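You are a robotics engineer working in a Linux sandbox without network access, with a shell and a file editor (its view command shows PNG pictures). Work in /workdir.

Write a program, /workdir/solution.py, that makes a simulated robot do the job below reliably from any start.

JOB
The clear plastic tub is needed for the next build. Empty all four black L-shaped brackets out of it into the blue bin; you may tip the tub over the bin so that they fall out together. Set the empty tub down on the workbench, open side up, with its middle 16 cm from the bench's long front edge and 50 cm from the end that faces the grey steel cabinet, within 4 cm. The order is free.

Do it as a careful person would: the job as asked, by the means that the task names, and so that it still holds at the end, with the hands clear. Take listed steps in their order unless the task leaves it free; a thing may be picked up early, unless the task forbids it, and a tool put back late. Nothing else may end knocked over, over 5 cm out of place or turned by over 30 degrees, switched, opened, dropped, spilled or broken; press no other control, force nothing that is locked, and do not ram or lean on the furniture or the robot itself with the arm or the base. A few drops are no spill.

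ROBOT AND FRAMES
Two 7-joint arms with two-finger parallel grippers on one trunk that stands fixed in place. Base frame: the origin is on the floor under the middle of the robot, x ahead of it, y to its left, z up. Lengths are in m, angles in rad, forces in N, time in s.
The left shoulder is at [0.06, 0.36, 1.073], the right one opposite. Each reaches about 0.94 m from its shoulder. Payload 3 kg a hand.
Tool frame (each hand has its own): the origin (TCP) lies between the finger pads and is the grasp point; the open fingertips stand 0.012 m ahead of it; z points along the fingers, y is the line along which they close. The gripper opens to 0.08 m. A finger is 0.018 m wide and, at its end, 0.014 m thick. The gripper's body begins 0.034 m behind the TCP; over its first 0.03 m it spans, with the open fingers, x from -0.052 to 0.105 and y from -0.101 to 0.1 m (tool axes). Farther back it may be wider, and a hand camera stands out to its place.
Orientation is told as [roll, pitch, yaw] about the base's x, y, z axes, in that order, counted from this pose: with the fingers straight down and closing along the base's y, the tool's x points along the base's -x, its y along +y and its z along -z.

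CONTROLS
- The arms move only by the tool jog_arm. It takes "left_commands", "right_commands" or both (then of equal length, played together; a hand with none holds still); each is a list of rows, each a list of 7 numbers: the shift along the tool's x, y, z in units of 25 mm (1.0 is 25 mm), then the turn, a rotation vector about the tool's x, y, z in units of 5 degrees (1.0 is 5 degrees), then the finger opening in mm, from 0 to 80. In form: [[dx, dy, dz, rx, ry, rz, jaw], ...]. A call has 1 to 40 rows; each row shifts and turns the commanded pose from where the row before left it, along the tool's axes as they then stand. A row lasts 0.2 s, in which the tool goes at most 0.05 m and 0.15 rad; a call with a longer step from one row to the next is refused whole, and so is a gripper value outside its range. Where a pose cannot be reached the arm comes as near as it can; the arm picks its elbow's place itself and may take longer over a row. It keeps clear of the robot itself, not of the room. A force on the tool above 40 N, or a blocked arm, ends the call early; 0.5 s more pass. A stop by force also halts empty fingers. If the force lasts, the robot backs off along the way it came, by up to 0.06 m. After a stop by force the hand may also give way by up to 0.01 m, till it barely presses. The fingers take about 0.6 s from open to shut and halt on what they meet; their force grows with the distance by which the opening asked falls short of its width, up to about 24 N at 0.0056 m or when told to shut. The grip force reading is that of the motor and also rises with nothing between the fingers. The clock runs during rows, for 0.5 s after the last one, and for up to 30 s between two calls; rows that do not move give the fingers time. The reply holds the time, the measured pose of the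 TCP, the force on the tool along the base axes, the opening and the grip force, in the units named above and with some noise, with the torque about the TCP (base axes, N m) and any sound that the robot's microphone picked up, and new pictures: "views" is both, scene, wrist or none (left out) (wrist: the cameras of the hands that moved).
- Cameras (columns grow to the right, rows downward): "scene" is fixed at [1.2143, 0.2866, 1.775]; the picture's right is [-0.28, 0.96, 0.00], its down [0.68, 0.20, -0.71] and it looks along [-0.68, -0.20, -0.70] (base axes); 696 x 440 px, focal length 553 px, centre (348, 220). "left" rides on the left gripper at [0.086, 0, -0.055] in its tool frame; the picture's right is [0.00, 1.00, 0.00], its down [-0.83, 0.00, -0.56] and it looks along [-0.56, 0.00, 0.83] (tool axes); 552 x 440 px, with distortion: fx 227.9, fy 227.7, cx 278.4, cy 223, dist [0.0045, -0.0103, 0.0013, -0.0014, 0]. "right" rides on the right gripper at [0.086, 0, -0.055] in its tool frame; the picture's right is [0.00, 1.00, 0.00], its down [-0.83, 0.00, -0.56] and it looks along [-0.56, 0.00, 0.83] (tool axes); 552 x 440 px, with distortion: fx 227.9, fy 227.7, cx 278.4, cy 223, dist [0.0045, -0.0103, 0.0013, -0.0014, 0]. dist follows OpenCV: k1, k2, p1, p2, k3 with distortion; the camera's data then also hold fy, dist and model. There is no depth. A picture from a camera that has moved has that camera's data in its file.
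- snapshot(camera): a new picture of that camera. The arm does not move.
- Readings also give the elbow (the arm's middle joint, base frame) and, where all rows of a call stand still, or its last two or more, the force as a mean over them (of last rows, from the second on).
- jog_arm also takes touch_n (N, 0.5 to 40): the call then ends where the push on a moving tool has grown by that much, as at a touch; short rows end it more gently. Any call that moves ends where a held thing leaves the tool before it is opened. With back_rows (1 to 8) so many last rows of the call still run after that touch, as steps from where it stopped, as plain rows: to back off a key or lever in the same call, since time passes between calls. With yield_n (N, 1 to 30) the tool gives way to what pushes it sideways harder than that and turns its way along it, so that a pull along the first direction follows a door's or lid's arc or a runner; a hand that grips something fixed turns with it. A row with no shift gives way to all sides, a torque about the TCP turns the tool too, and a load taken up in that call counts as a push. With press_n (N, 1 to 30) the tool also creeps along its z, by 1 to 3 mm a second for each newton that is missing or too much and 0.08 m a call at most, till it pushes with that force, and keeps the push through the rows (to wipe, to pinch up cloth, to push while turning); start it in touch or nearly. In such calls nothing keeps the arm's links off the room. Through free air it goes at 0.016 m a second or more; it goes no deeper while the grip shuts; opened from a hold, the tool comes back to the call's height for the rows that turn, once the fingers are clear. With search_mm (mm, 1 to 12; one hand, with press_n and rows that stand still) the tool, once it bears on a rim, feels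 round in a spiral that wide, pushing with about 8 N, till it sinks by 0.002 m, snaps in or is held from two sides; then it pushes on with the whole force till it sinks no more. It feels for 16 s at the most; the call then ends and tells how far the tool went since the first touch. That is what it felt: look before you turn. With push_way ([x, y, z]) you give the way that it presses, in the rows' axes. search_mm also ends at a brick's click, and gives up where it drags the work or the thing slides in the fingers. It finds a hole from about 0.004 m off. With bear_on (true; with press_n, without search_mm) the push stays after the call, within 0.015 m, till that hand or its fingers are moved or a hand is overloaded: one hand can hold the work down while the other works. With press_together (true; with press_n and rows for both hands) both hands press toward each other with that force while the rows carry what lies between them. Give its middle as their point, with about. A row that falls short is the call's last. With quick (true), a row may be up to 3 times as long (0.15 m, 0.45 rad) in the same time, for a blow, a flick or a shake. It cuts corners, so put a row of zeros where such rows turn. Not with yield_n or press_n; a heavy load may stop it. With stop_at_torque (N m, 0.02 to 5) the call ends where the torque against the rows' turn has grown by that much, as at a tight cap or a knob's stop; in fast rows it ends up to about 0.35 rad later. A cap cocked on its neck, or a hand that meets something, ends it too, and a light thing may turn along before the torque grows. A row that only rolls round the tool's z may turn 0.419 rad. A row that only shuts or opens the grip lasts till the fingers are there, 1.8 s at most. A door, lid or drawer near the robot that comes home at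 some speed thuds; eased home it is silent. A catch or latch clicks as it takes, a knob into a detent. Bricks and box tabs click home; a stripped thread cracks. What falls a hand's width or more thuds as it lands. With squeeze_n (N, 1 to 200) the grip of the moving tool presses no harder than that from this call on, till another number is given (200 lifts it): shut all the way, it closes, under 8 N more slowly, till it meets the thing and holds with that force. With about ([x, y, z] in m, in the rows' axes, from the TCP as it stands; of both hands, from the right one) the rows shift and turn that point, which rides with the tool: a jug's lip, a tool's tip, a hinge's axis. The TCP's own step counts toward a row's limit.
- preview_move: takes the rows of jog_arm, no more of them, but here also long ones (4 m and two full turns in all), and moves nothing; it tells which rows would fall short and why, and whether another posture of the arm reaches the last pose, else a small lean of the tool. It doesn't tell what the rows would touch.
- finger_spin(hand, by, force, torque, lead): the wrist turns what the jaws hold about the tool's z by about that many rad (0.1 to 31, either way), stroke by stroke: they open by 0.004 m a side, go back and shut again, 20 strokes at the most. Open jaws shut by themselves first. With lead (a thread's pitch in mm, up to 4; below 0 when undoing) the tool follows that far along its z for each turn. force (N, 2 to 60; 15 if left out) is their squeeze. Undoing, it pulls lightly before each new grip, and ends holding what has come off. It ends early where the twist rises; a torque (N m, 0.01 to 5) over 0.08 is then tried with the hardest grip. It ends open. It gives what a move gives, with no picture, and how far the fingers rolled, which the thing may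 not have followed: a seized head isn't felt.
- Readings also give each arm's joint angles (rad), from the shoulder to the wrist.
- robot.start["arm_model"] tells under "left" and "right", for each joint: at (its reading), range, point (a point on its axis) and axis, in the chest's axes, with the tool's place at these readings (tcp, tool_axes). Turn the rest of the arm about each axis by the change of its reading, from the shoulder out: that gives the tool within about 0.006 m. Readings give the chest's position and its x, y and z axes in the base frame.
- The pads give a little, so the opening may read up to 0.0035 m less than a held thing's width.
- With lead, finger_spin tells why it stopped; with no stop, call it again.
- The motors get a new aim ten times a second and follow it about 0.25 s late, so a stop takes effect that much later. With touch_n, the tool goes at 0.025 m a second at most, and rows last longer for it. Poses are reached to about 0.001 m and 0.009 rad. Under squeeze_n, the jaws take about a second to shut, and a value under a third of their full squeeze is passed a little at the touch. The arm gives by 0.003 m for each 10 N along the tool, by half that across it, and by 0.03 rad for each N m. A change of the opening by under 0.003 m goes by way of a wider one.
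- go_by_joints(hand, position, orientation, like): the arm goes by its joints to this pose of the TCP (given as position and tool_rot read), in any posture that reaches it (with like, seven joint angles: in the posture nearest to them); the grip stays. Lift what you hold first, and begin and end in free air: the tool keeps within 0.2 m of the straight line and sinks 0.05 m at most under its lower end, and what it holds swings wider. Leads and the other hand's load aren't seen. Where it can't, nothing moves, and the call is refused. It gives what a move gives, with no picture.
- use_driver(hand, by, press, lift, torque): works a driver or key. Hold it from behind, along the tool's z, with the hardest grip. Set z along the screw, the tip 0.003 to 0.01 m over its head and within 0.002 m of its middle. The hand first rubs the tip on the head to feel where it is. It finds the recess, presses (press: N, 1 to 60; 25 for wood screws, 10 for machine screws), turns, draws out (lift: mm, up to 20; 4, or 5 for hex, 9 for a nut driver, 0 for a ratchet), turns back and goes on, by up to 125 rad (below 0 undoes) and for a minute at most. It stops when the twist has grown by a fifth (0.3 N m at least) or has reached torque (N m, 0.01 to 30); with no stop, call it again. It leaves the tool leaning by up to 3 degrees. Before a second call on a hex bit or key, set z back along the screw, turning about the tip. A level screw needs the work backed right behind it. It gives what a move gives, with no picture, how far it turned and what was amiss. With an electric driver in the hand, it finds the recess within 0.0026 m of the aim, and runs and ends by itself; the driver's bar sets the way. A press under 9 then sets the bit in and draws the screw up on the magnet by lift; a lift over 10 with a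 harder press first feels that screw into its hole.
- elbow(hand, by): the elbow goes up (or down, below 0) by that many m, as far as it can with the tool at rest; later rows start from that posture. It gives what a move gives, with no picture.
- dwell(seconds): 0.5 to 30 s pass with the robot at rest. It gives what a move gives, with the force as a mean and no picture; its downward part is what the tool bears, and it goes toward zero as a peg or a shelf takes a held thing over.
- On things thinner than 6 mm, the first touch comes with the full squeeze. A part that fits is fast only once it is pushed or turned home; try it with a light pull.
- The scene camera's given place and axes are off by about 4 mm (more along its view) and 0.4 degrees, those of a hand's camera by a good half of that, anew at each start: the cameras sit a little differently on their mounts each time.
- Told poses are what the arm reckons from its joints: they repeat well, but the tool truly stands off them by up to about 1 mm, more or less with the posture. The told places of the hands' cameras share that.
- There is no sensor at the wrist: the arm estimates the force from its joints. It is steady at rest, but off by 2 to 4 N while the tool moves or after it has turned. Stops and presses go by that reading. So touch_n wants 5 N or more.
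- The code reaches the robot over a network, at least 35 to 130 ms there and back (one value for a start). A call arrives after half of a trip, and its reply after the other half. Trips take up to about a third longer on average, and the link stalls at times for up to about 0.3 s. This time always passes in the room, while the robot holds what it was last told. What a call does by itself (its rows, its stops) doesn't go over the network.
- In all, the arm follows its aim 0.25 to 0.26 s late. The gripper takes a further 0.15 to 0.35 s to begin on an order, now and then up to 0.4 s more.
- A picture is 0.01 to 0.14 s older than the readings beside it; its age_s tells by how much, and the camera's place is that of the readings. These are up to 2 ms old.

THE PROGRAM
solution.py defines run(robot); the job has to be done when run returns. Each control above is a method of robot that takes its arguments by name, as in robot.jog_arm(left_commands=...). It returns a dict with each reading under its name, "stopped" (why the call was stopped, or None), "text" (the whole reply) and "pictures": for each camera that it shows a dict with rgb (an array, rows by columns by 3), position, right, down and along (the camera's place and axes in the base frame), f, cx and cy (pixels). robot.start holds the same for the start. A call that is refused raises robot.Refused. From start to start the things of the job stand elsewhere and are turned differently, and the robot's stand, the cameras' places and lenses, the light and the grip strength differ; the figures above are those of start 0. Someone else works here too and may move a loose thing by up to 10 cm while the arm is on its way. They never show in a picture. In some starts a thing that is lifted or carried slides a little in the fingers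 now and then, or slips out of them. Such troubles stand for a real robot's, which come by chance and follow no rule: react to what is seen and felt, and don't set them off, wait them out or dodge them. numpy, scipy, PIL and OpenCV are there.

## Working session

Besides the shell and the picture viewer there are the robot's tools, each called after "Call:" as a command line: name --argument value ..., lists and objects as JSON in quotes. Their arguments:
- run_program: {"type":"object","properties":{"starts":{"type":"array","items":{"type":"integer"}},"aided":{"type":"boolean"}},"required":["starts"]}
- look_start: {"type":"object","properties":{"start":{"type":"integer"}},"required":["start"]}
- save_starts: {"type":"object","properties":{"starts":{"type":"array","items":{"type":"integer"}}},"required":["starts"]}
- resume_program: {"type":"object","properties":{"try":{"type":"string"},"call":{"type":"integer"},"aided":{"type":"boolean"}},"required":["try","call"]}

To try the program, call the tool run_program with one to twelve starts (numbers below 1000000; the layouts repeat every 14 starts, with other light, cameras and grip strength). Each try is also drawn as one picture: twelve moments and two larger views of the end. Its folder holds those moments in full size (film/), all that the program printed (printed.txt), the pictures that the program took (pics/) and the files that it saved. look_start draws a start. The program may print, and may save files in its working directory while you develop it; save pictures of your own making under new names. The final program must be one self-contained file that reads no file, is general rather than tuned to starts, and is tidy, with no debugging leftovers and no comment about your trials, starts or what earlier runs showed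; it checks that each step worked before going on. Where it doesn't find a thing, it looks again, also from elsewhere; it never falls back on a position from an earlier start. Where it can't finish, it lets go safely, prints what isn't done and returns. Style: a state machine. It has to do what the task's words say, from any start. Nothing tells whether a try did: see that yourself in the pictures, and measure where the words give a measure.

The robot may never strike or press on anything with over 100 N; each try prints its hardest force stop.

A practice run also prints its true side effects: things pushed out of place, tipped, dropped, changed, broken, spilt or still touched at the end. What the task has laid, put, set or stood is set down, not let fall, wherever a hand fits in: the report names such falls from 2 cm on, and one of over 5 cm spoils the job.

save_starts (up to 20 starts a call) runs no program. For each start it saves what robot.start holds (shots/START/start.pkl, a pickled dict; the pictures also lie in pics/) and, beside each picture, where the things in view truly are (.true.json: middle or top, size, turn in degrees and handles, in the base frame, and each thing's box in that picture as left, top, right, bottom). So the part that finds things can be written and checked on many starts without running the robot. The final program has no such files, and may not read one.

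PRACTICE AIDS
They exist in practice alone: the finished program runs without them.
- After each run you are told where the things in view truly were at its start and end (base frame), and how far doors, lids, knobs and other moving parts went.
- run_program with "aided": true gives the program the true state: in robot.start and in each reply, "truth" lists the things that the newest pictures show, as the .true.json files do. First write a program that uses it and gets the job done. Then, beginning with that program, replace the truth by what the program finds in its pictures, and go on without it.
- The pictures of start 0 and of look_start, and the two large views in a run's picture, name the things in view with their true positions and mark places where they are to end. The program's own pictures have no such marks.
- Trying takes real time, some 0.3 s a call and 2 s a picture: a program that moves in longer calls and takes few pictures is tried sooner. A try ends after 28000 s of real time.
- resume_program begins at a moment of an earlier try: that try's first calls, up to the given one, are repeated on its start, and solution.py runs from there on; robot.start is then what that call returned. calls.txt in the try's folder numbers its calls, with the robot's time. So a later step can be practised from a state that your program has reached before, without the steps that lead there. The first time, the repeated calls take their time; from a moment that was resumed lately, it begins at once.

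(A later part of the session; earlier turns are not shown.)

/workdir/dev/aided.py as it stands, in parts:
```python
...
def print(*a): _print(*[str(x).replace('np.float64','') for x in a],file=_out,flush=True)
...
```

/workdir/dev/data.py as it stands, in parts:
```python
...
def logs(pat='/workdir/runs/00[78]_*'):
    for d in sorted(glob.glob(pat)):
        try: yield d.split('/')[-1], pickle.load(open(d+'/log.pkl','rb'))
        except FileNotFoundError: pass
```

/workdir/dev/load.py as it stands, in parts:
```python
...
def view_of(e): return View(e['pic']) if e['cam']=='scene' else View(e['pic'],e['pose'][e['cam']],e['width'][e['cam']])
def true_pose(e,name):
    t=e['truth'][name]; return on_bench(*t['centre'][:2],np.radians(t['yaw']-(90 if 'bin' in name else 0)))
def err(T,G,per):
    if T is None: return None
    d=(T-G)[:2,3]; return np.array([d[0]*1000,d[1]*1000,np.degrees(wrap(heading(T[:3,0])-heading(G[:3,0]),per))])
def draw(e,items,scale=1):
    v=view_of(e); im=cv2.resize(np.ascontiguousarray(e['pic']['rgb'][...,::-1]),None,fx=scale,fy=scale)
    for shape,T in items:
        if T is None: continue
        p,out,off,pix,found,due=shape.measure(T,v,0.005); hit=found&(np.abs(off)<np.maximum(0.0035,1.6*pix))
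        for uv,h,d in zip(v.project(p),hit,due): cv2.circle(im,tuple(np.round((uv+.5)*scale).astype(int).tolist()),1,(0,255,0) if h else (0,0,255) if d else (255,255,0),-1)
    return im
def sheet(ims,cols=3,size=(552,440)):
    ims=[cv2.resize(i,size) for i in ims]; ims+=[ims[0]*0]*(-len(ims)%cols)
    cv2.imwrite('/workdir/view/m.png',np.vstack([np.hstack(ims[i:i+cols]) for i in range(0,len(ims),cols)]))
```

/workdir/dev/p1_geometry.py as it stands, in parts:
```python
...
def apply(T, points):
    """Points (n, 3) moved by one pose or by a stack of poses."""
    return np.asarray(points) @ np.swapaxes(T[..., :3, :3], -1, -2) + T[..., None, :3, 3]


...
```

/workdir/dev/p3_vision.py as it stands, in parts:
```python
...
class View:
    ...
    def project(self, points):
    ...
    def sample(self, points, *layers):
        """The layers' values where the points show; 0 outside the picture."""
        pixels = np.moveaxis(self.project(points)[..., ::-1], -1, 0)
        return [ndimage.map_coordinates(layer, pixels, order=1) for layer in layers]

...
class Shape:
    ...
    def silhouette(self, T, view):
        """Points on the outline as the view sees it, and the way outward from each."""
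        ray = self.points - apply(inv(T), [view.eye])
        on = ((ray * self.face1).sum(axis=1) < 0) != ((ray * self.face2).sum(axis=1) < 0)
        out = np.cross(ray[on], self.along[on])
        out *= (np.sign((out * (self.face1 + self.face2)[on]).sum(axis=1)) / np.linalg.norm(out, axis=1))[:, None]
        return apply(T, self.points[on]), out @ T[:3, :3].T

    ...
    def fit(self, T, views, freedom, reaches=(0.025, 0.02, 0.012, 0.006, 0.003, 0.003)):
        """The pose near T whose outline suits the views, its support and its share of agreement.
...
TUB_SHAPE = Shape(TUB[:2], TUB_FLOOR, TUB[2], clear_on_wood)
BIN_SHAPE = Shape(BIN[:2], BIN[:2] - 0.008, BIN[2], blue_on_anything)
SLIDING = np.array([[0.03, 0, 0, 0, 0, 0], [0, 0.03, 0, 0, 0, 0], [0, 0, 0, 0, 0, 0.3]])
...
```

```bash
cd /workdir/dev; cat aided.py; cat data.py load.py ev1.py; cat show.py mont.py summ.sh; ls /workdir /workdir/runs 2>/dev/null | head -80
```

```text
import pickle, time
_out=open('notes.txt','w')
_print=print
def print(*a): _print(*[str(x).replace('np.float64','') for x in a],file=_out,flush=True)
def run(robot):
    arms = Arms(robot); w = World(); T = {}; log = []
    def upd(r):
        for t in r.get('truth', []): T[t['name']] = t
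    def pose_of(t, d=0): return on_bench(*t['centre'][:2], np.radians(t['yaw'] + d))
    def look(tag, *cams):
        for c in cams:
            r = robot.snapshot(camera=c); upd(r)
            log.append(dict(tag=tag, cam=c, pic=r['pictures'][c], truth=dict(T), fresh=[t['name'] for t in r['truth']], time=arms.reading['time'],
                            pose={s: arms.pose(s) for s in SIDES}, width={s: arms.width(s) for s in SIDES}))
        nb, nt = pose_of(T['parts bin'], -90), pose_of(T['clear parts tub'])
        if w.bin is not None and np.linalg.norm(nb - w.bin) > 0.004: print('  !! BIN MOVED', tag, np.round(w.bin[:2, 3], 3), T['parts bin']['centre'], T['parts bin']['yaw'])
        if w.tub is not None and held[0] is None and np.linalg.norm(nt[:3, 3] - w.tub[:3, 3]) > 0.006: print('  !! TUB MOVED', tag, np.round(w.tub[:2, 3], 3), T['clear parts tub']['centre'], T['clear parts tub']['yaw'])
        w.bin = nb
        if held[0] is None: w.tub = nt
        else:
            t = T['clear parts tub']; E = arms.pose(held[0]) @ inv(held[1])
            c = apply(E, [[0, 0, 0.026]])[0]
            d = arms.pose(held[0])[:3, :3].T @ (np.array(t['centre']) - c)
            print('  held', tag, 't', arms.reading['time'], 'off(tool,mm)', np.round(d * 1000), 'fresh', 'clear parts tub' in log[-1]['fresh'], 'tilt', t.get('tilt'), 'exp', round(np.degrees(np.arccos(min(1, E[2, 2])))), 'w', arms.width(held[0]))
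    held = [None, None]
    try:
        upd(robot.start)
        arms.travel('right', viewpoint(np.array([0.48, -0.55, 1.33]), [0.66, -0.55, BENCH_Z])); look('end', 'right')
        arms.travel('right', REST['right']); 
        arms.travel('left', viewpoint(np.array([0.50, 0.22, 1.33]), [0.70, 0.22, BENCH_Z])); look('survey', 'left', 'right', 'scene')
        s = T['workbench front strip']['top']; w.bench = on_bench(s[0] - 0.14, s[1] - 0.84, 0)
        full = True
        for rnd in range(5):
            if not full and np.linalg.norm(w.tub[:2, 3] - w.goal[:2]) < 0.02: break
            t0 = time.process_time()
            best = []
            for side in (['left'] if full else SIDES):
                ch, q, A = arms.chain[side], arms.joints(side), arms.pose(side)
                P = wall_pinches()
                paths = np.array([reach_down(ch, q, A, w.tub @ p) for p in P])
                m, ends = rate_paths(ch, q, paths, w)
                for p, path, mi, qe in zip(P, paths, m, ends):
                    if mi <= 0: continue
                    if full:
                        pl = plan_pours(ch, qe, path[13], p, w)
                        if pl: best.append((pl[0][0] + 1.5 * mi, side, p, path))
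                    else: best.append((mi + 5 * (side == 'right') - 0.1 * abs(qe[6] - q[6]), side, p, path))
            best.sort(key=lambda b: -b[0])
            print('grasps', [(round(b[0], 2), b[1][0]) for b in best], 'cpu', round(time.process_time() - t0, 1))
            side = best[0][1]
            if np.linalg.norm(arms.pose(other(side)) - REST[other(side)]) > 0.05: arms.travel(other(side), REST[other(side)])
            _, side, p, path = next(b for b in best if b[1] == side and arms.can_follow(b[1], b[3]))
            arms.jaw[side] = JAW_WALL
            arms.move(side, path[:14]); old = w.tub; look('hover', side)
            if np.linalg.norm(w.tub - old) > 0.03: continue
            g = w.tub @ p
            arms.move(side, [g], step=0.025); old = w.tub; look('down', side)
            if np.linalg.norm(w.tub - old) > 0.03:
                arms.move(side, [raised(g, HOVER)]); continue
            arms.grip(side, 0); held[:] = side, p
            print('closed', arms.width(side))
            def mv(path, tag, **kw):
                st = arms.follow(side, path, **kw)
                if st: print('  !! STOP', tag, st, [l for l in arms.reading['text'].split('\n') if 'heard' in l])
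                look(tag, side, *([other(side)] if tag in ('carry',) else []))
                if arms.width(side) < 0.001 or st:
                    print('  !! LOST', tag, arms.width(side), arms.pose(side)[:3, 3], [(n[:5], t['centre'], t.get('tilt')) for n, t in T.items() if 'bracket' in n or 'tub' in n])
                    arms.grip(side, 60); arms.move(side, [raised(arms.pose(side), 0.1)]); look('lost', side, 'scene')
                    print('  !! THEN', [(n[:5], t['centre'], t.get('tilt')) for n, t in T.items() if 'bracket' in n or 'tub' in n])
                    raise Trouble('lost')
            try:
                mv([raised(g, HOVER)], 'lift', step=0.025)
                ch = arms.chain[side]
                if full:
                    pl = plan_pours(ch, arms.joints(side), arms.pose(side), p, w)
                    k = next(i for i, x in enumerate(pl) if arms.can_follow(side, np.concatenate(x[1:])))
                    sc, carry, tip = pl[k]
                    print('pour', k, 'of', len(pl), 'score', round(sc, 2), 'lowest', round(apply(tip[12] @ inv(p), TUB_POINTS)[:, 2].min() - 1.025, 3))
                    mv(carry, 'carry', step=0.03)
                    mv(tip[:9], 'tip60', turn=0.07)
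                    mv(tip[9:], 'tip125', turn=0.035)
                    print('q', arms.joints(side))
                    mv(tip[::-1], 'untip', turn=0.14)
                    full = False
                t0 = time.process_time()
                pl = plan_places(ch, arms.joints(side), arms.pose(side), p, w, arms.chain[other(side)])
                k = next(i for i, x in enumerate(pl) if arms.can_follow(side, x[2]))
                sc, tub, path = pl[k]
                print('place', side, k, 'of', len(pl), 'score', round(sc, 2), np.round(tub[:2, 3], 3), 'goal', np.round(w.goal[:2], 3), 'cpu', round(time.process_time() - t0, 1))
                mv(path[:14], 'over', step=0.03)
                mv([raised(path[-1], 0.02)], 'low', step=0.025)
            except Trouble:
                held[0] = None; w.tub = pose_of(T['clear parts tub'])
                if T['clear parts tub'].get('tilt', 0) > 5 or T['clear parts tub']['centre'][2] > 0.93: return
                continue
            st = arms.follow(side, [raised(path[-1], -0.008)], step=0.003, touch_n=5)
            print('touch', bool(st), round(arms.pose(side)[2, 3] - path[-1][2, 3], 4))
            arms.grip(side, JAW_WALL); held[0] = None; w.tub = tub
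            arms.move(side, [raised(path[-1], HOVER)], step=0.025); look('set', side)
        pl = plan_looks(arms.chain[side], arms.joints(side), arms.pose(side), w, w.bin[:3, 3]); arms.move(side, next(x[1] for x in pl if arms.can_follow(side, x[1]))); look('bin', side)
        arms.travel(side, REST[side]); look('final', 'left', 'right', 'scene')
        print('RESULT miss', round(np.linalg.norm(w.tub[:2, 3] - w.goal[:2]), 3), [np.round(apply(inv(w.bin), [t['centre']])[0], 3).tolist() for n, t in T.items() if 'bracket' in n])
    finally:
        pickle.dump(log, open('log.pkl', 'wb'))
import pickle,glob,re
def logs(pat='/workdir/runs/00[78]_*'):
    for d in sorted(glob.glob(pat)):
        try: yield d.split('/')[-1], pickle.load(open(d+'/log.pkl','rb'))
        except FileNotFoundError: pass
for _f in ['p1_geometry.py','p2_planning.py','p3_vision.py']: exec(open('/workdir/dev/'+_f).read())
from data import logs
import pickle,json,time,sys
def view_of(e): return View(e['pic']) if e['cam']=='scene' else View(e['pic'],e['pose'][e['cam']],e['width'][e['cam']])
def true_pose(e,name):
    t=e['truth'][name]; return on_bench(*t['centre'][:2],np.radians(t['yaw']-(90 if 'bin' in name else 0)))
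def err(T,G,per):
    if T is None: return None
    d=(T-G)[:2,3]; return np.array([d[0]*1000,d[1]*1000,np.degrees(wrap(heading(T[:3,0])-heading(G[:3,0]),per))])
def draw(e,items,scale=1):
    v=view_of(e); im=cv2.resize(np.ascontiguousarray(e['pic']['rgb'][...,::-1]),None,fx=scale,fy=scale)
    for shape,T in items:
        if T is None: continue
        p,out,off,pix,found,due=shape.measure(T,v,0.005); hit=found&(np.abs(off)<np.maximum(0.0035,1.6*pix))
        for uv,h,d in zip(v.project(p),hit,due): cv2.circle(im,tuple(np.round((uv+.5)*scale).astype(int).tolist()),1,(0,255,0) if h else (0,0,255) if d else (255,255,0),-1)
    return im
def sheet(ims,cols=3,size=(552,440)):
    ims=[cv2.resize(i,size) for i in ims]; ims+=[ims[0]*0]*(-len(ims)%cols)
    cv2.imwrite('/workdir/view/m.png',np.vstack([np.hstack(ims[i:i+cols]) for i in range(0,len(ims),cols)]))
exec(open('load.py').read())
res={}; bad=[]
def rec(key,name,x,e,items):
    res.setdefault(key,[]).append(x)
    if x is None or np.abs(x[:2]).max()>7 or abs(x[2])>2.5: print('BAD',key,name,None if x is None else np.round(x,1)); bad.append(draw(e,items))
t0=time.time()
for name,log in logs(sys.argv[1] if len(sys.argv)>1 else '/workdir/runs/00[78]_*'):
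    sv=[e for e in log if e['tag']=='survey']; V=[view_of(e) for e in sv]
    T=find_bin(V[:2]); rec('bin',name,err(T,true_pose(sv[-1],'parts bin'),2*np.pi),sv[0],[(BIN_SHAPE,T)])
    T=find_tub(V[:1]); rec('tub',name,err(T,true_pose(sv[-1],'clear parts tub'),np.pi),sv[0],[(TUB_SHAPE,T)])
    for e in log:
        if e['tag'] in('hover','set'):
            T=find_tub([view_of(e)]); rec(e['tag'],name,err(T,true_pose(e,'clear parts tub'),np.pi),e,[(TUB_SHAPE,T if T is not None else true_pose(e,'clear parts tub'))])
for k,v in res.items():
    a=np.array([x for x in v if x is not None]); print(k,len(v),len(a),'mean',np.round(a.mean(0),1),'sd',np.round(a.std(0),1),'max',np.round(np.abs(a).max(0),1))
print(time.time()-t0)
if bad: sheet(bad[:6])
import sys,pickle
from PIL import Image, ImageDraw
run,a,b=sys.argv[1],int(sys.argv[2]),int(sys.argv[3]); sc=float(sys.argv[4]) if len(sys.argv)>4 else 0.7
log=pickle.load(open(run+'/log.pkl','rb'))[a:b]
w,h=int(552*sc),int(440*sc); cols=4
M=Image.new('RGB',(w*cols,h*((len(log)+cols-1)//cols)))
for k,e in enumerate(log):
    im=Image.fromarray(e['pic']['rgb']).resize((w,h),Image.LANCZOS); ImageDraw.Draw(im).text((3,3),f"{a+k} {e['tag']} {e['cam']}",fill='yellow')
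    M.paste(im,((k%cols)*w,(k//cols)*h))
M.save('/workdir/view/m.png')
import sys
from PIL import Image
out, cols, scale = sys.argv[1], int(sys.argv[2]), float(sys.argv[3])
ims=[Image.open(f).convert('RGB') for f in sys.argv[4:]]
ims=[i.resize((int(i.width*scale),int(i.height*scale)),Image.LANCZOS) for i in ims]
w=max(i.width for i in ims); h=max(i.height for i in ims)
M=Image.new('RGB',(w*cols,h*((len(ims)+cols-1)//cols)))
for k,i in enumerate(ims): M.paste(i,((k%cols)*w,(k//cols)*h))
M.save(out)
for d in "$@"; do echo "== $d $(grep RESULT $d/notes.txt | cut -c1-130)"; grep -E '!!' $d/notes.txt | cut -c1-330; awk '/held/{s=$0; sub(/.*mm\) \[/,"",s); sub(/\].*/,"",s); n=split(s,a," "); m=0; for(i=1;i<=n;i++){v=a[i]+0; if(v<0)v=-v; if(v>m)m=v}; if(m>4)print}' $d/notes.txt; done
/workdir:
dev
pics
runs
shots
solution.py
start0
view

/workdir/runs:
002_start7
003_start0
004_start0
005_start3
005_start9
006_start3
006_start9
007_start1
007_start2
007_start4
007_start5
007_start6
007_start7
007_start8
007_start9
008_start10
008_start11
008_start12
008_start13
008_start14
008_start15
008_start16
008_start17
008_start18
008_start19
008_start20
008_start21
```

```bash
cd /workdir/dev; python3 ev1.py
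```

```text
BAD bin 007_start4 None
BAD hover 007_start5 [36.8 25.6 89.7]
BAD set 007_start5 None
BAD bin 008_start14 None
BAD hover 008_start14 None
BAD set 008_start14 None
BAD hover 008_start14 [ 1.8  6.4 -2.7]
BAD hover 008_start15 None
BAD hover 008_start17 None
BAD bin 008_start18 [ 9.3  0.7 -3. ]
BAD hover 008_start19 [-7.7 -1.5  0.4]
BAD hover 008_start19 [-29.3  25.8 -89.4]
BAD hover 008_start19 None
BAD set 008_start20 [34.9  0.6  0.2]
bin 20 18 mean [ 2.7 -0.6 -0.3] sd [2.8 2.9 0.8] max [9.3 6.4 3. ]
tub 20 20 mean [ 2.1  0.3 -0.2] sd [2.4 2.  0.7] max [6.3 6.2 2.2]
hover 41 37 mean [ 0.3  1.7 -0.1] sd [ 8.2  6.1 20.8] max [36.8 25.8 89.7]
set 38 36 mean [0.6 0.2 0. ] sd [6.1 1.9 0.3] max [34.9  4.1  0.8]
33.532057762145996
```

View /workdir/view/m.png

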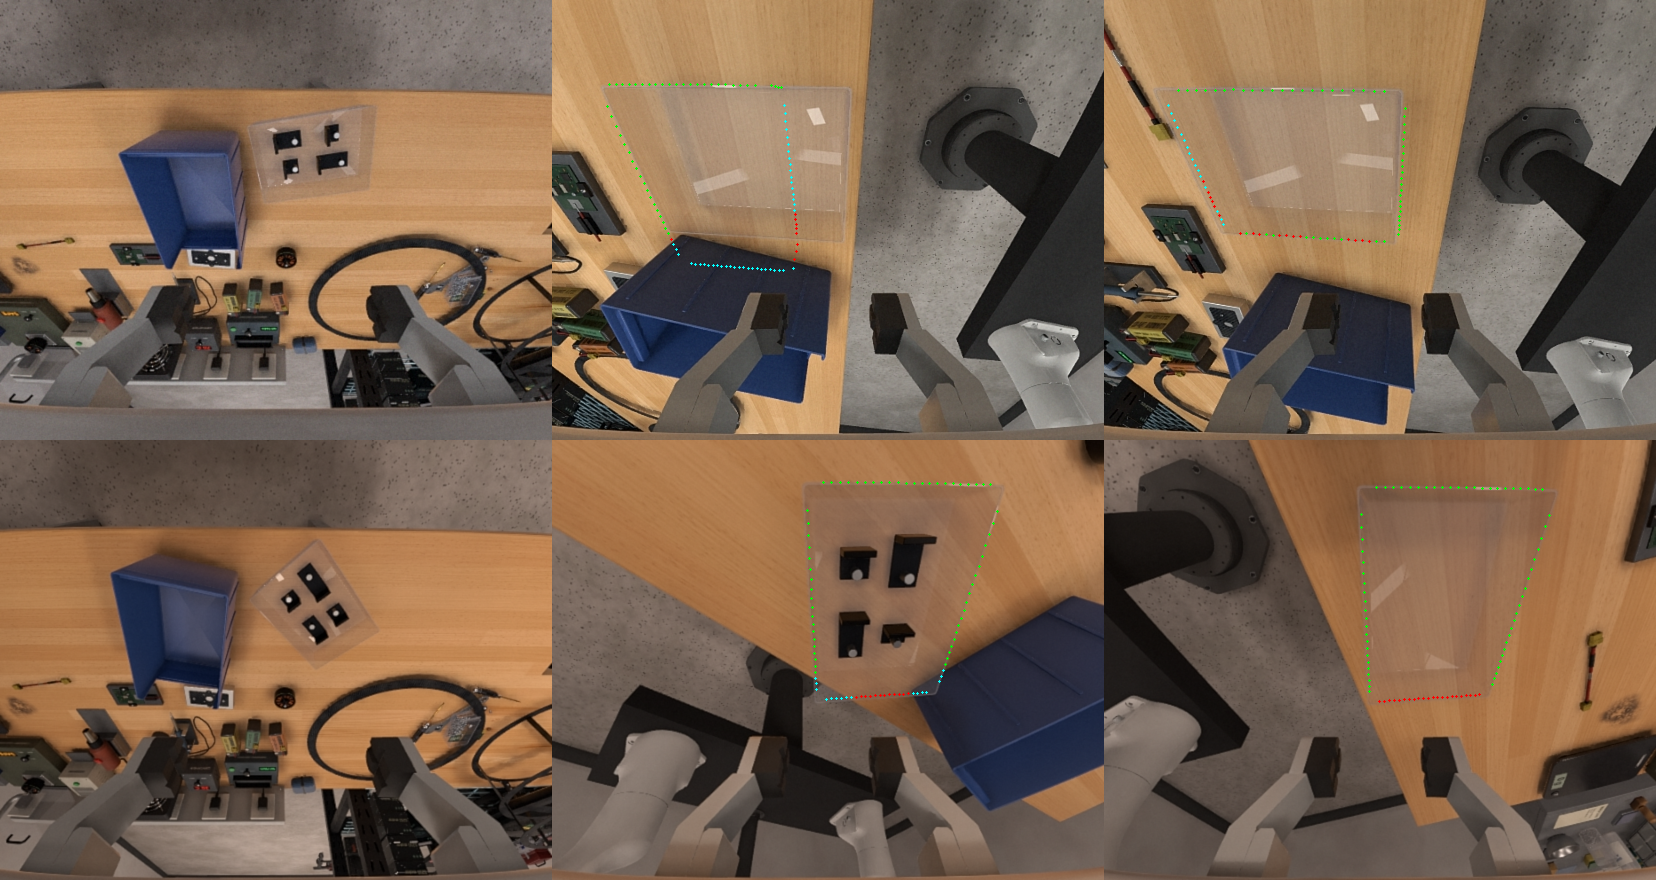

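```bash
cd /workdir/dev; cat > dbg1.py <<'E'
exec(open('load.py').read())
L=dict(logs())
ims=[]
for n,tag,k in [('007_start4','survey',0),('007_start5','set',0),('008_start14','hover',0),('008_start14','set',0),('008_start15','hover',0),('008_start17','hover',0)]:
    e=[e for e in L[n] if e['tag']==tag][k]; v=view_of(e)
    im=cv2.applyColorMap(np.clip((v.warm+0.2)/1.5*255,0,255).astype(np.uint8),cv2.COLORMAP_TURBO); im[v.clear==0]//=3
    ims.append(im)
sheet(ims)
for n in ['007_start4','008_start14','008_start18','007_start1']:
    sv=[e for e in L[n] if e['tag']=='survey']; V=[view_of(e) for e in sv]
    G=true_pose(sv[-1],'parts bin')
    for vv in (V[:1],V[1:2],V[2:],V[:2]):
        T,s,sh=BIN_SHAPE.fit(G,vv,SLIDING); print(n,len(vv),np.round(err(T,G,np.pi),1),s,round(sh,2),end=' | ')
    print()
E
python3 dbg1.py
```

```text
007_start4 1 [-10.5   0.4  -1.6] 40 0.45 | 007_start4 1 [ 9.9  7.6 -2.6] 70 0.73 | 007_start4 1 [-1.  -2.9 -0. ] 61 0.86 | 007_start4 2 [-10.6   0.5  -1.6] 78 0.42 | 
008_start14 1 [ 4.4 -4.7 -0.8] 28 0.3 | 008_start14 1 [ 4.5 17.   1.3] 79 0.83 | 008_start14 1 [-9.7  3.2 -1. ] 54 0.56 | 008_start14 2 [-0.9 -2.5  0. ] 73 0.39 | 
008_start18 1 [-13.7   1.7  -1.5] 41 0.44 | 008_start18 1 [10.3  3.4 -3.8] 59 0.62 | 008_start18 1 [-0.1  3.1 -0.5] 69 0.96 | 008_start18 2 [ 9.3  0.9 -2.5] 97 0.53 | 
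007_start1 1 [ 7.3 -7.   0.3] 45 0.59 | 007_start1 1 [ 1.8  2.4 -1.6] 72 0.75 | 007_start1 1 [ 0.4 -7.1 -0.4] 74 0.77 | 007_start1 2 [ 5.5 -5.9  0.6] 115 0.66 | 
```

View /workdir/view/m.png

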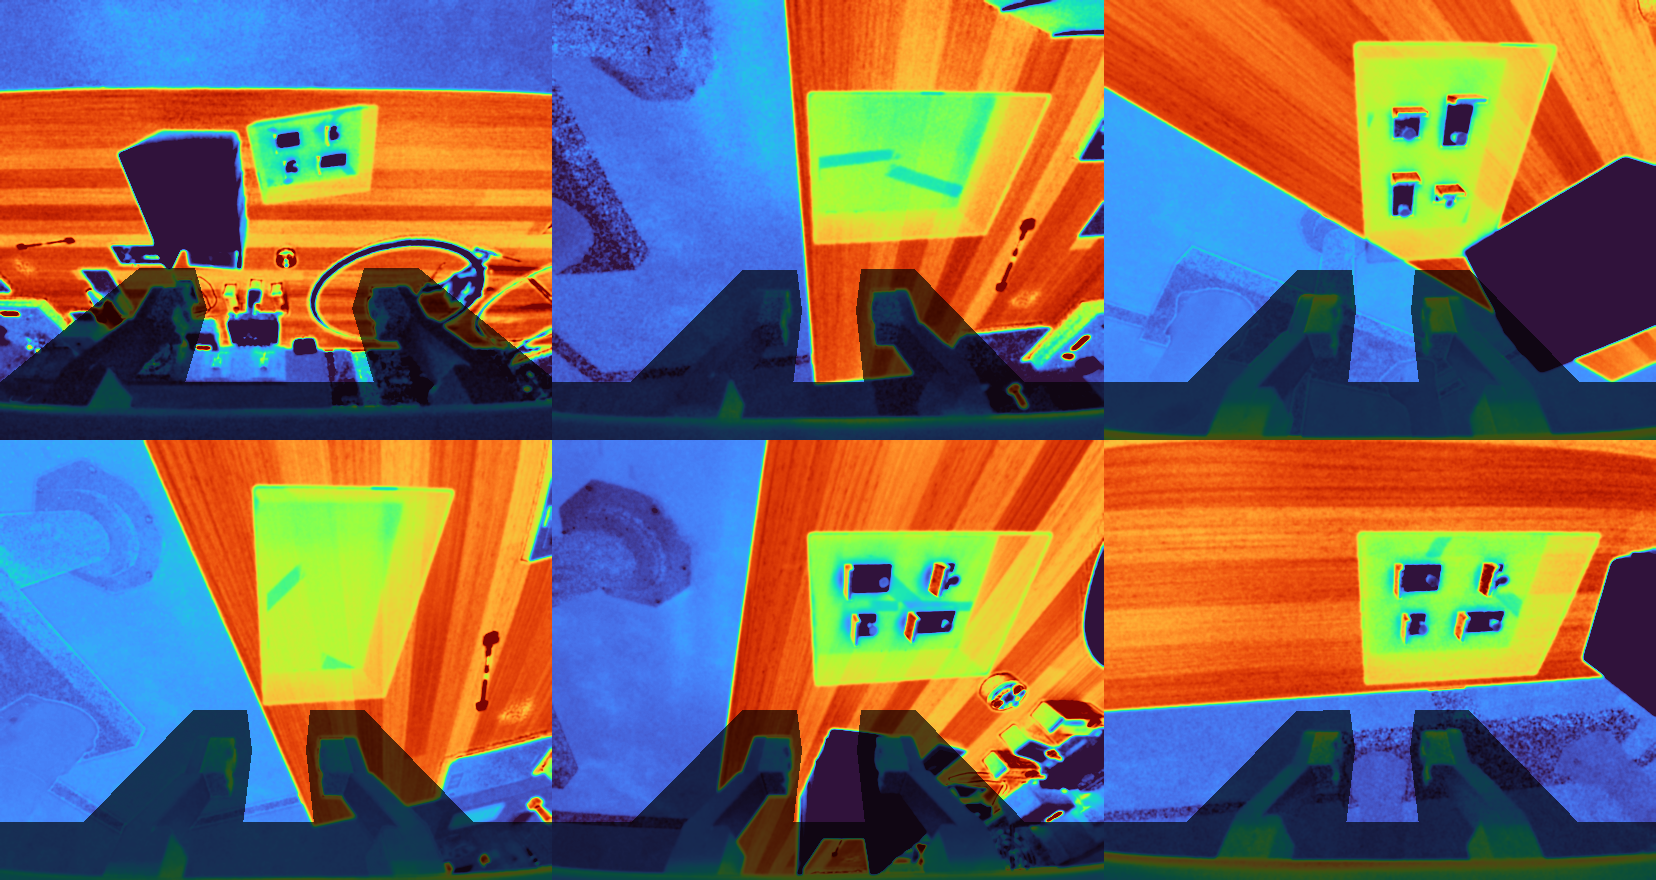

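```bash
cd /workdir/dev; cat > dbg2.py <<'E'
exec(open('load.py').read())
L=dict(logs())
ims=[]
for n,tag,k in [('007_start4','survey',0),('008_start14','survey',0),('008_start18','survey',0),('007_start4','bin',0),('008_start14','survey',1),('008_start18','survey',2)]:
    e=[e for e in L[n] if e['tag']==tag][k]; v=view_of(e); G=true_pose(e,'parts bin')
    print(e['truth']['parts bin'])
    sc=3
    im=draw(e,[(BIN_SHAPE,G)],sc)
    c=v.project(apply(G,[[0,0,0.08]]))[0]*sc
    x0,y0=int(max(0,c[0]-276)),int(max(0,c[1]-280)); ims.append(im[y0:y0+560,x0:x0+552])
sheet(ims,3,(552,560))
E
python3 dbg2.py
```

```text
{'name': 'parts bin', 'centre': [0.728, 0.074, 0.962], 'size': [0.15, 0.235, 0.125], 'yaw': 90.0, 'tilt': 0, 'foot_top_z': [0.9, 1.025], 'handles': [[0.842, 0.073, 0.965]]}
{'name': 'parts bin', 'centre': [0.713, 0.057, 0.962], 'size': [0.15, 0.235, 0.125], 'yaw': 78.0, 'tilt': 0, 'foot_top_z': [0.9, 1.025], 'handles': [[0.825, 0.033, 0.965]]}
{'name': 'parts bin', 'centre': [0.728, 0.074, 0.962], 'size': [0.15, 0.235, 0.125], 'yaw': 90.0, 'tilt': 0, 'foot_top_z': [0.9, 1.025], 'handles': [[0.843, 0.073, 0.965]]}Traceback (most recent call last):
  File "/workdir/dev/dbg2.py", line 5, in <module>
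    e=[e for e in L[n] if e['tag']==tag][k]; v=view_of(e); G=true_pose(e,'parts bin')
      ~~~~~~~~~~~~~~~~~~~~~~~~~~~~~~~~~~^^^
IndexError: list index out of range
```

View /workdir/view/m.png

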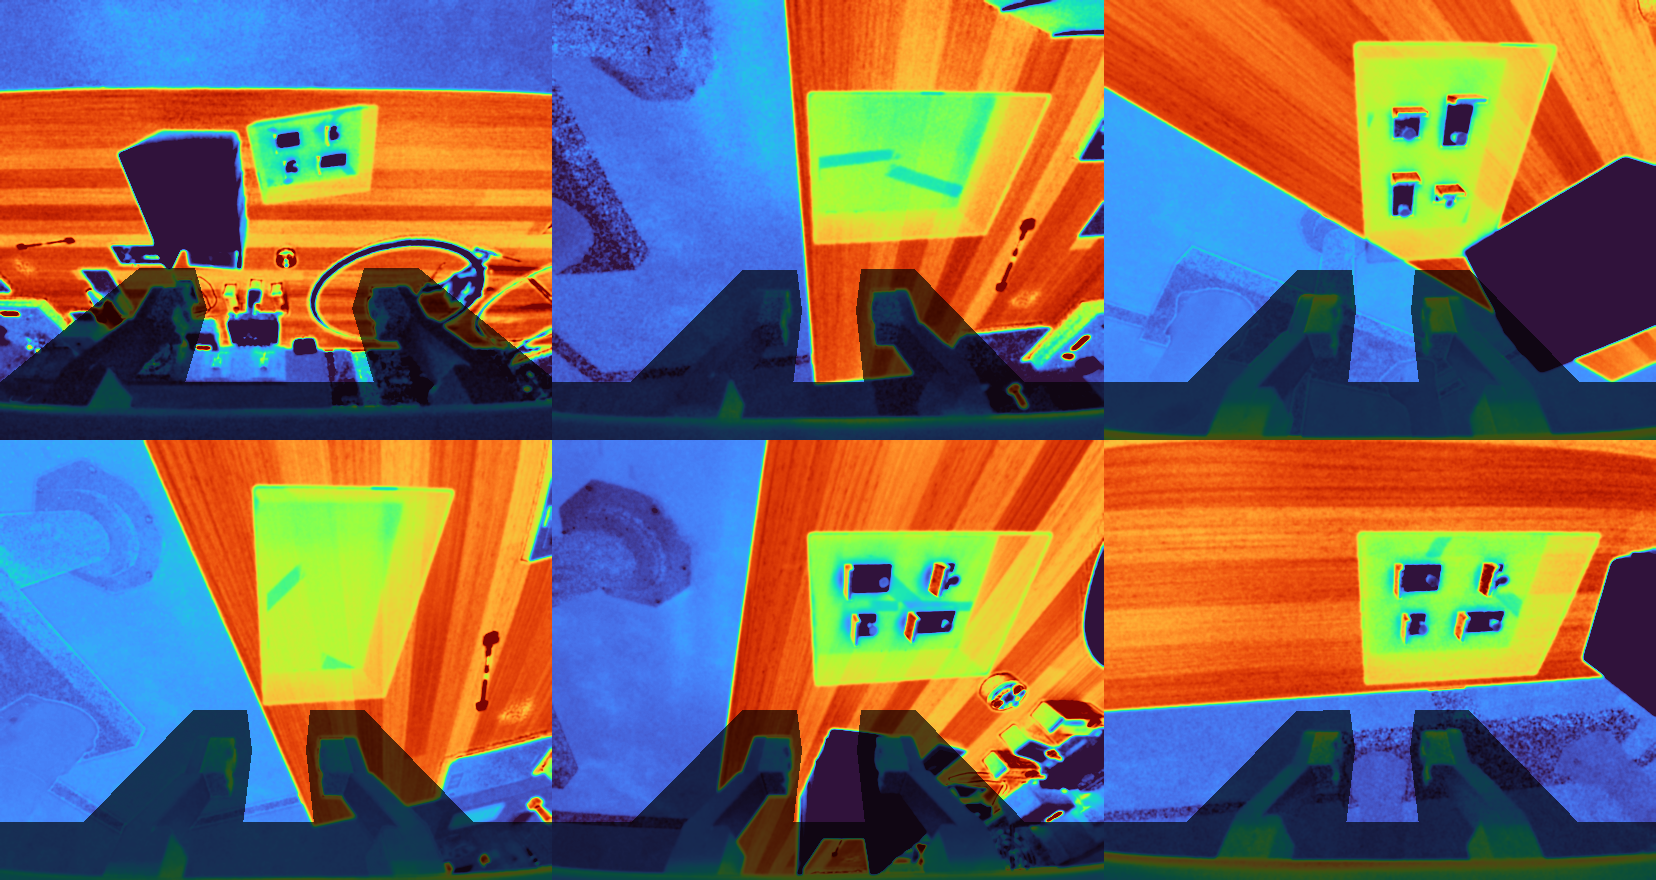

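```bash
cd /workdir/dev; sed -i "s/('007_start4','bin',0)/('008_start14','bin',0)/; s/print(e\['truth'\]\['parts bin'\])/pass/" dbg2.py; python3 dbg2.py
```

```text
(no output)
```

View /workdir/view/m.png

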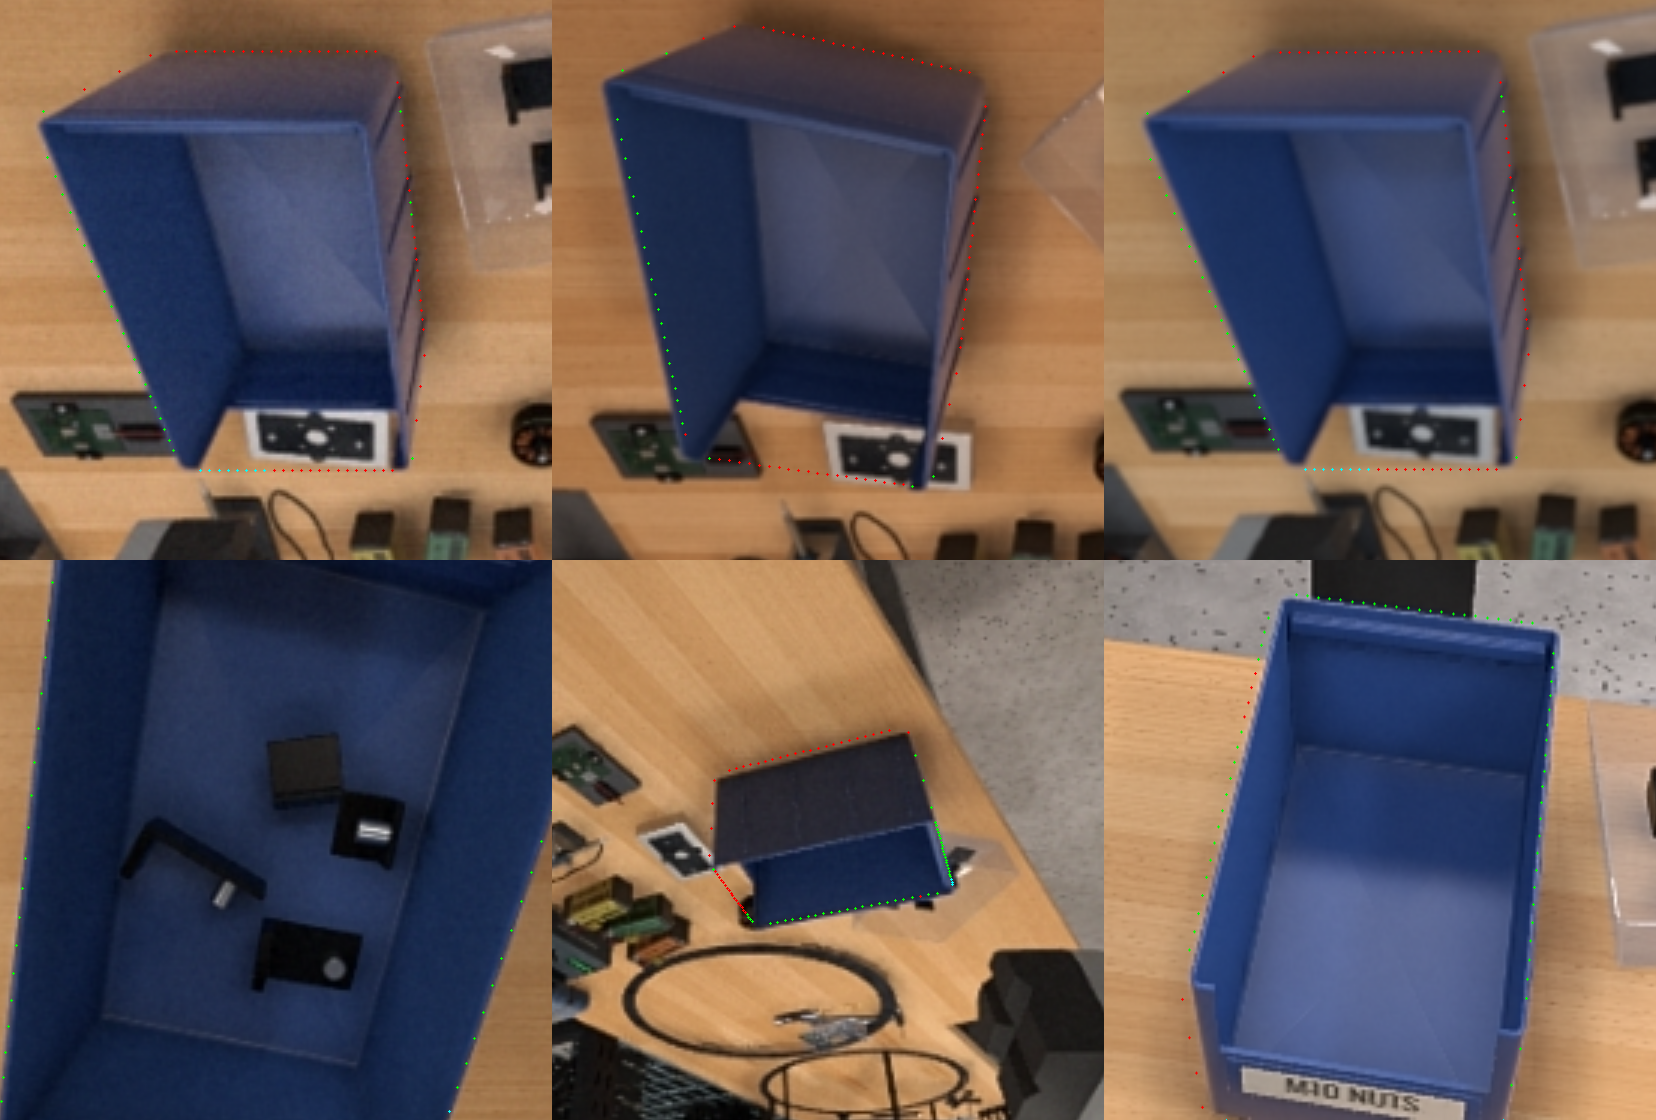

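```bash
cd /workdir/dev; cat >> load.py <<'E'
def all_logs(pat='/workdir/runs/00[78]_*'): return dict(logs(pat))
E
cat > dbg3.py <<'E'
exec(open('load.py').read())
L=all_logs()
np.set_printoptions(linewidth=200,suppress=True,precision=2)
rng=np.random.default_rng(0)
rows=[];null=[]
for n,log in L.items():
    for e in log:
        if e['tag'] not in('hover','set','survey') or e['cam']=='scene': continue
        v=view_of(e); G=true_pose(e,'clear parts tub')
        T,s,sh=TUB_SHAPE.fit(G,[v],SLIDING,(0.006,0.003))
        p,out=TUB_SHAPE.silhouette(T,v); pix=((p-v.eye)@v.axes[2]/v.f[0])[:,None]
        for sh,dst in ((0,rows),(0.02,null)):
            i=v.sample(p+(sh-2.5*pix)*out,v.warm,v.light,v.clear); o=v.sample(p+(sh+2.5*pix)*out,v.warm,v.light,v.clear)
            ok=(i[2]>.99)&(o[2]>.99)&(o[0]>.7)&(o[1]>.4)&(i[0]>0.1)
            ray=(p-v.eye); ray/=np.linalg.norm(ray,axis=1)[:,None]
            dst.extend(np.c_[i[0],o[0],i[1],o[1],-ray[:,2],pix[:,0]][ok])
rows=np.array(rows);null=np.array(null)
for nm,a in (('edge',rows),('null',null)):
    for lo,hi in ((0,.5),(.5,.65),(.65,.8),(.8,.9),(.9,1.1)):
        b=a[(a[:,4]>=lo)&(a[:,4]<hi)]
        if len(b): print(nm,lo,len(b),'step',np.percentile(b[:,1]-b[:,0],[2,10,50,90,98]),'inner',np.percentile(b[:,0],[2,10,50,90,98]),'outer',np.percentile(b[:,1],[2,10,50,90]),'light',np.percentile(b[:,2]/b[:,3],[10,50,90]))
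E
python3 dbg3.py
```

```text
edge 0 598 step [-0.04  0.03  0.14  0.35  0.61] inner [0.31 0.61 0.77 0.86 0.89] outer [0.73 0.78 0.91 1.04] light [0.88 0.95 1.09]
edge 0.5 867 step [-0.11  0.05  0.27  0.68  0.75] inner [0.23 0.27 0.67 0.85 0.93] outer [0.72 0.78 0.92 1.09] light [0.89 0.94 1.02]
edge 0.65 3035 step [-0.12 -0.03  0.21  0.41  0.56] inner [0.45 0.58 0.72 0.86 0.93] outer [0.71 0.77 0.92 1.1 ] light [0.91 0.96 1.04]
edge 0.8 1845 step [0.12 0.2  0.41 0.57 0.65] inner [0.29 0.38 0.56 0.73 0.8 ] outer [0.78 0.84 0.96 1.06] light [0.91 0.99 1.1 ]
edge 0.9 2440 step [0.27 0.37 0.51 0.63 0.71] inner [0.3  0.36 0.47 0.59 0.67] outer [0.82 0.89 0.98 1.07] light [0.93 1.03 1.12]
null 0 510 step [-0.17 -0.11  0.01  0.17  0.41] inner [0.5  0.76 0.91 1.04 1.07] outer [0.73 0.79 0.91 1.06] light [0.92 1.   1.27]
null 0.5 789 step [-0.2  -0.1   0.02  0.09  0.24] inner [0.69 0.81 0.95 1.07 1.16] outer [0.78 0.82 0.97 1.08] light [0.94 0.99 1.09]
null 0.65 2906 step [-0.19 -0.08  0.    0.11  0.23] inner [0.79 0.84 0.97 1.12 1.17] outer [0.79 0.83 0.98 1.12] light [0.96 1.   1.1 ]
null 0.8 1702 step [-0.19 -0.04 -0.    0.04  0.11] inner [0.8  0.86 0.99 1.09 1.13] outer [0.8  0.86 0.98 1.09] light [0.96 0.99 1.03]
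null 0.9 2029 step [-0.12 -0.03  0.    0.04  0.07] inner [0.86 0.91 1.02 1.11 1.15] outer [0.85 0.91 1.02 1.11] light [0.96 0.99 1.02]
```

```bash
cd /workdir/dev; cat > dbg4.py <<'E'
exec(open('load.py').read())
L=all_logs()
print([(i,e['tag'],e['cam'][0]) for i,e in enumerate(L['008_start19'])])
ims=[]
log=L['008_start19']
idx=[i for i,e in enumerate(log) if e['tag'] in('down','lift','carry','tip60','tip125','untip','over','low') ]
idx=[i for i in idx if not(log[i]['tag']=='carry' and log[i]['cam']=='right')]
for i in idx[-12:]:
    e=log[i]; im=np.ascontiguousarray(e['pic']['rgb'][...,::-1]); cv2.putText(im,f"{i} {e['tag']} {e['cam']}",(4,16),0,.6,(0,255,255),2); ims.append(im)
sheet(ims,4,(460,367))
E
python3 dbg4.py
```

```text
[(0, 'end', 'r'), (1, 'survey', 'l'), (2, 'survey', 'r'), (3, 'survey', 's'), (4, 'hover', 'l'), (5, 'down', 'l'), (6, 'lift', 'l'), (7, 'carry', 'l'), (8, 'carry', 'r'), (9, 'tip60', 'l'), (10, 'tip125', 'l'), (11, 'untip', 'l'), (12, 'over', 'l'), (13, 'low', 'l'), (14, 'set', 'l'), (15, 'hover', 'r'), (16, 'down', 'r'), (17, 'hover', 'r'), (18, 'hover', 'r'), (19, 'down', 'r'), (20, 'lift', 'r'), (21, 'over', 'r'), (22, 'low', 'r'), (23, 'set', 'r'), (24, 'bin', 'r'), (25, 'final', 'l'), (26, 'final', 'r'), (27, 'final', 's')]
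```

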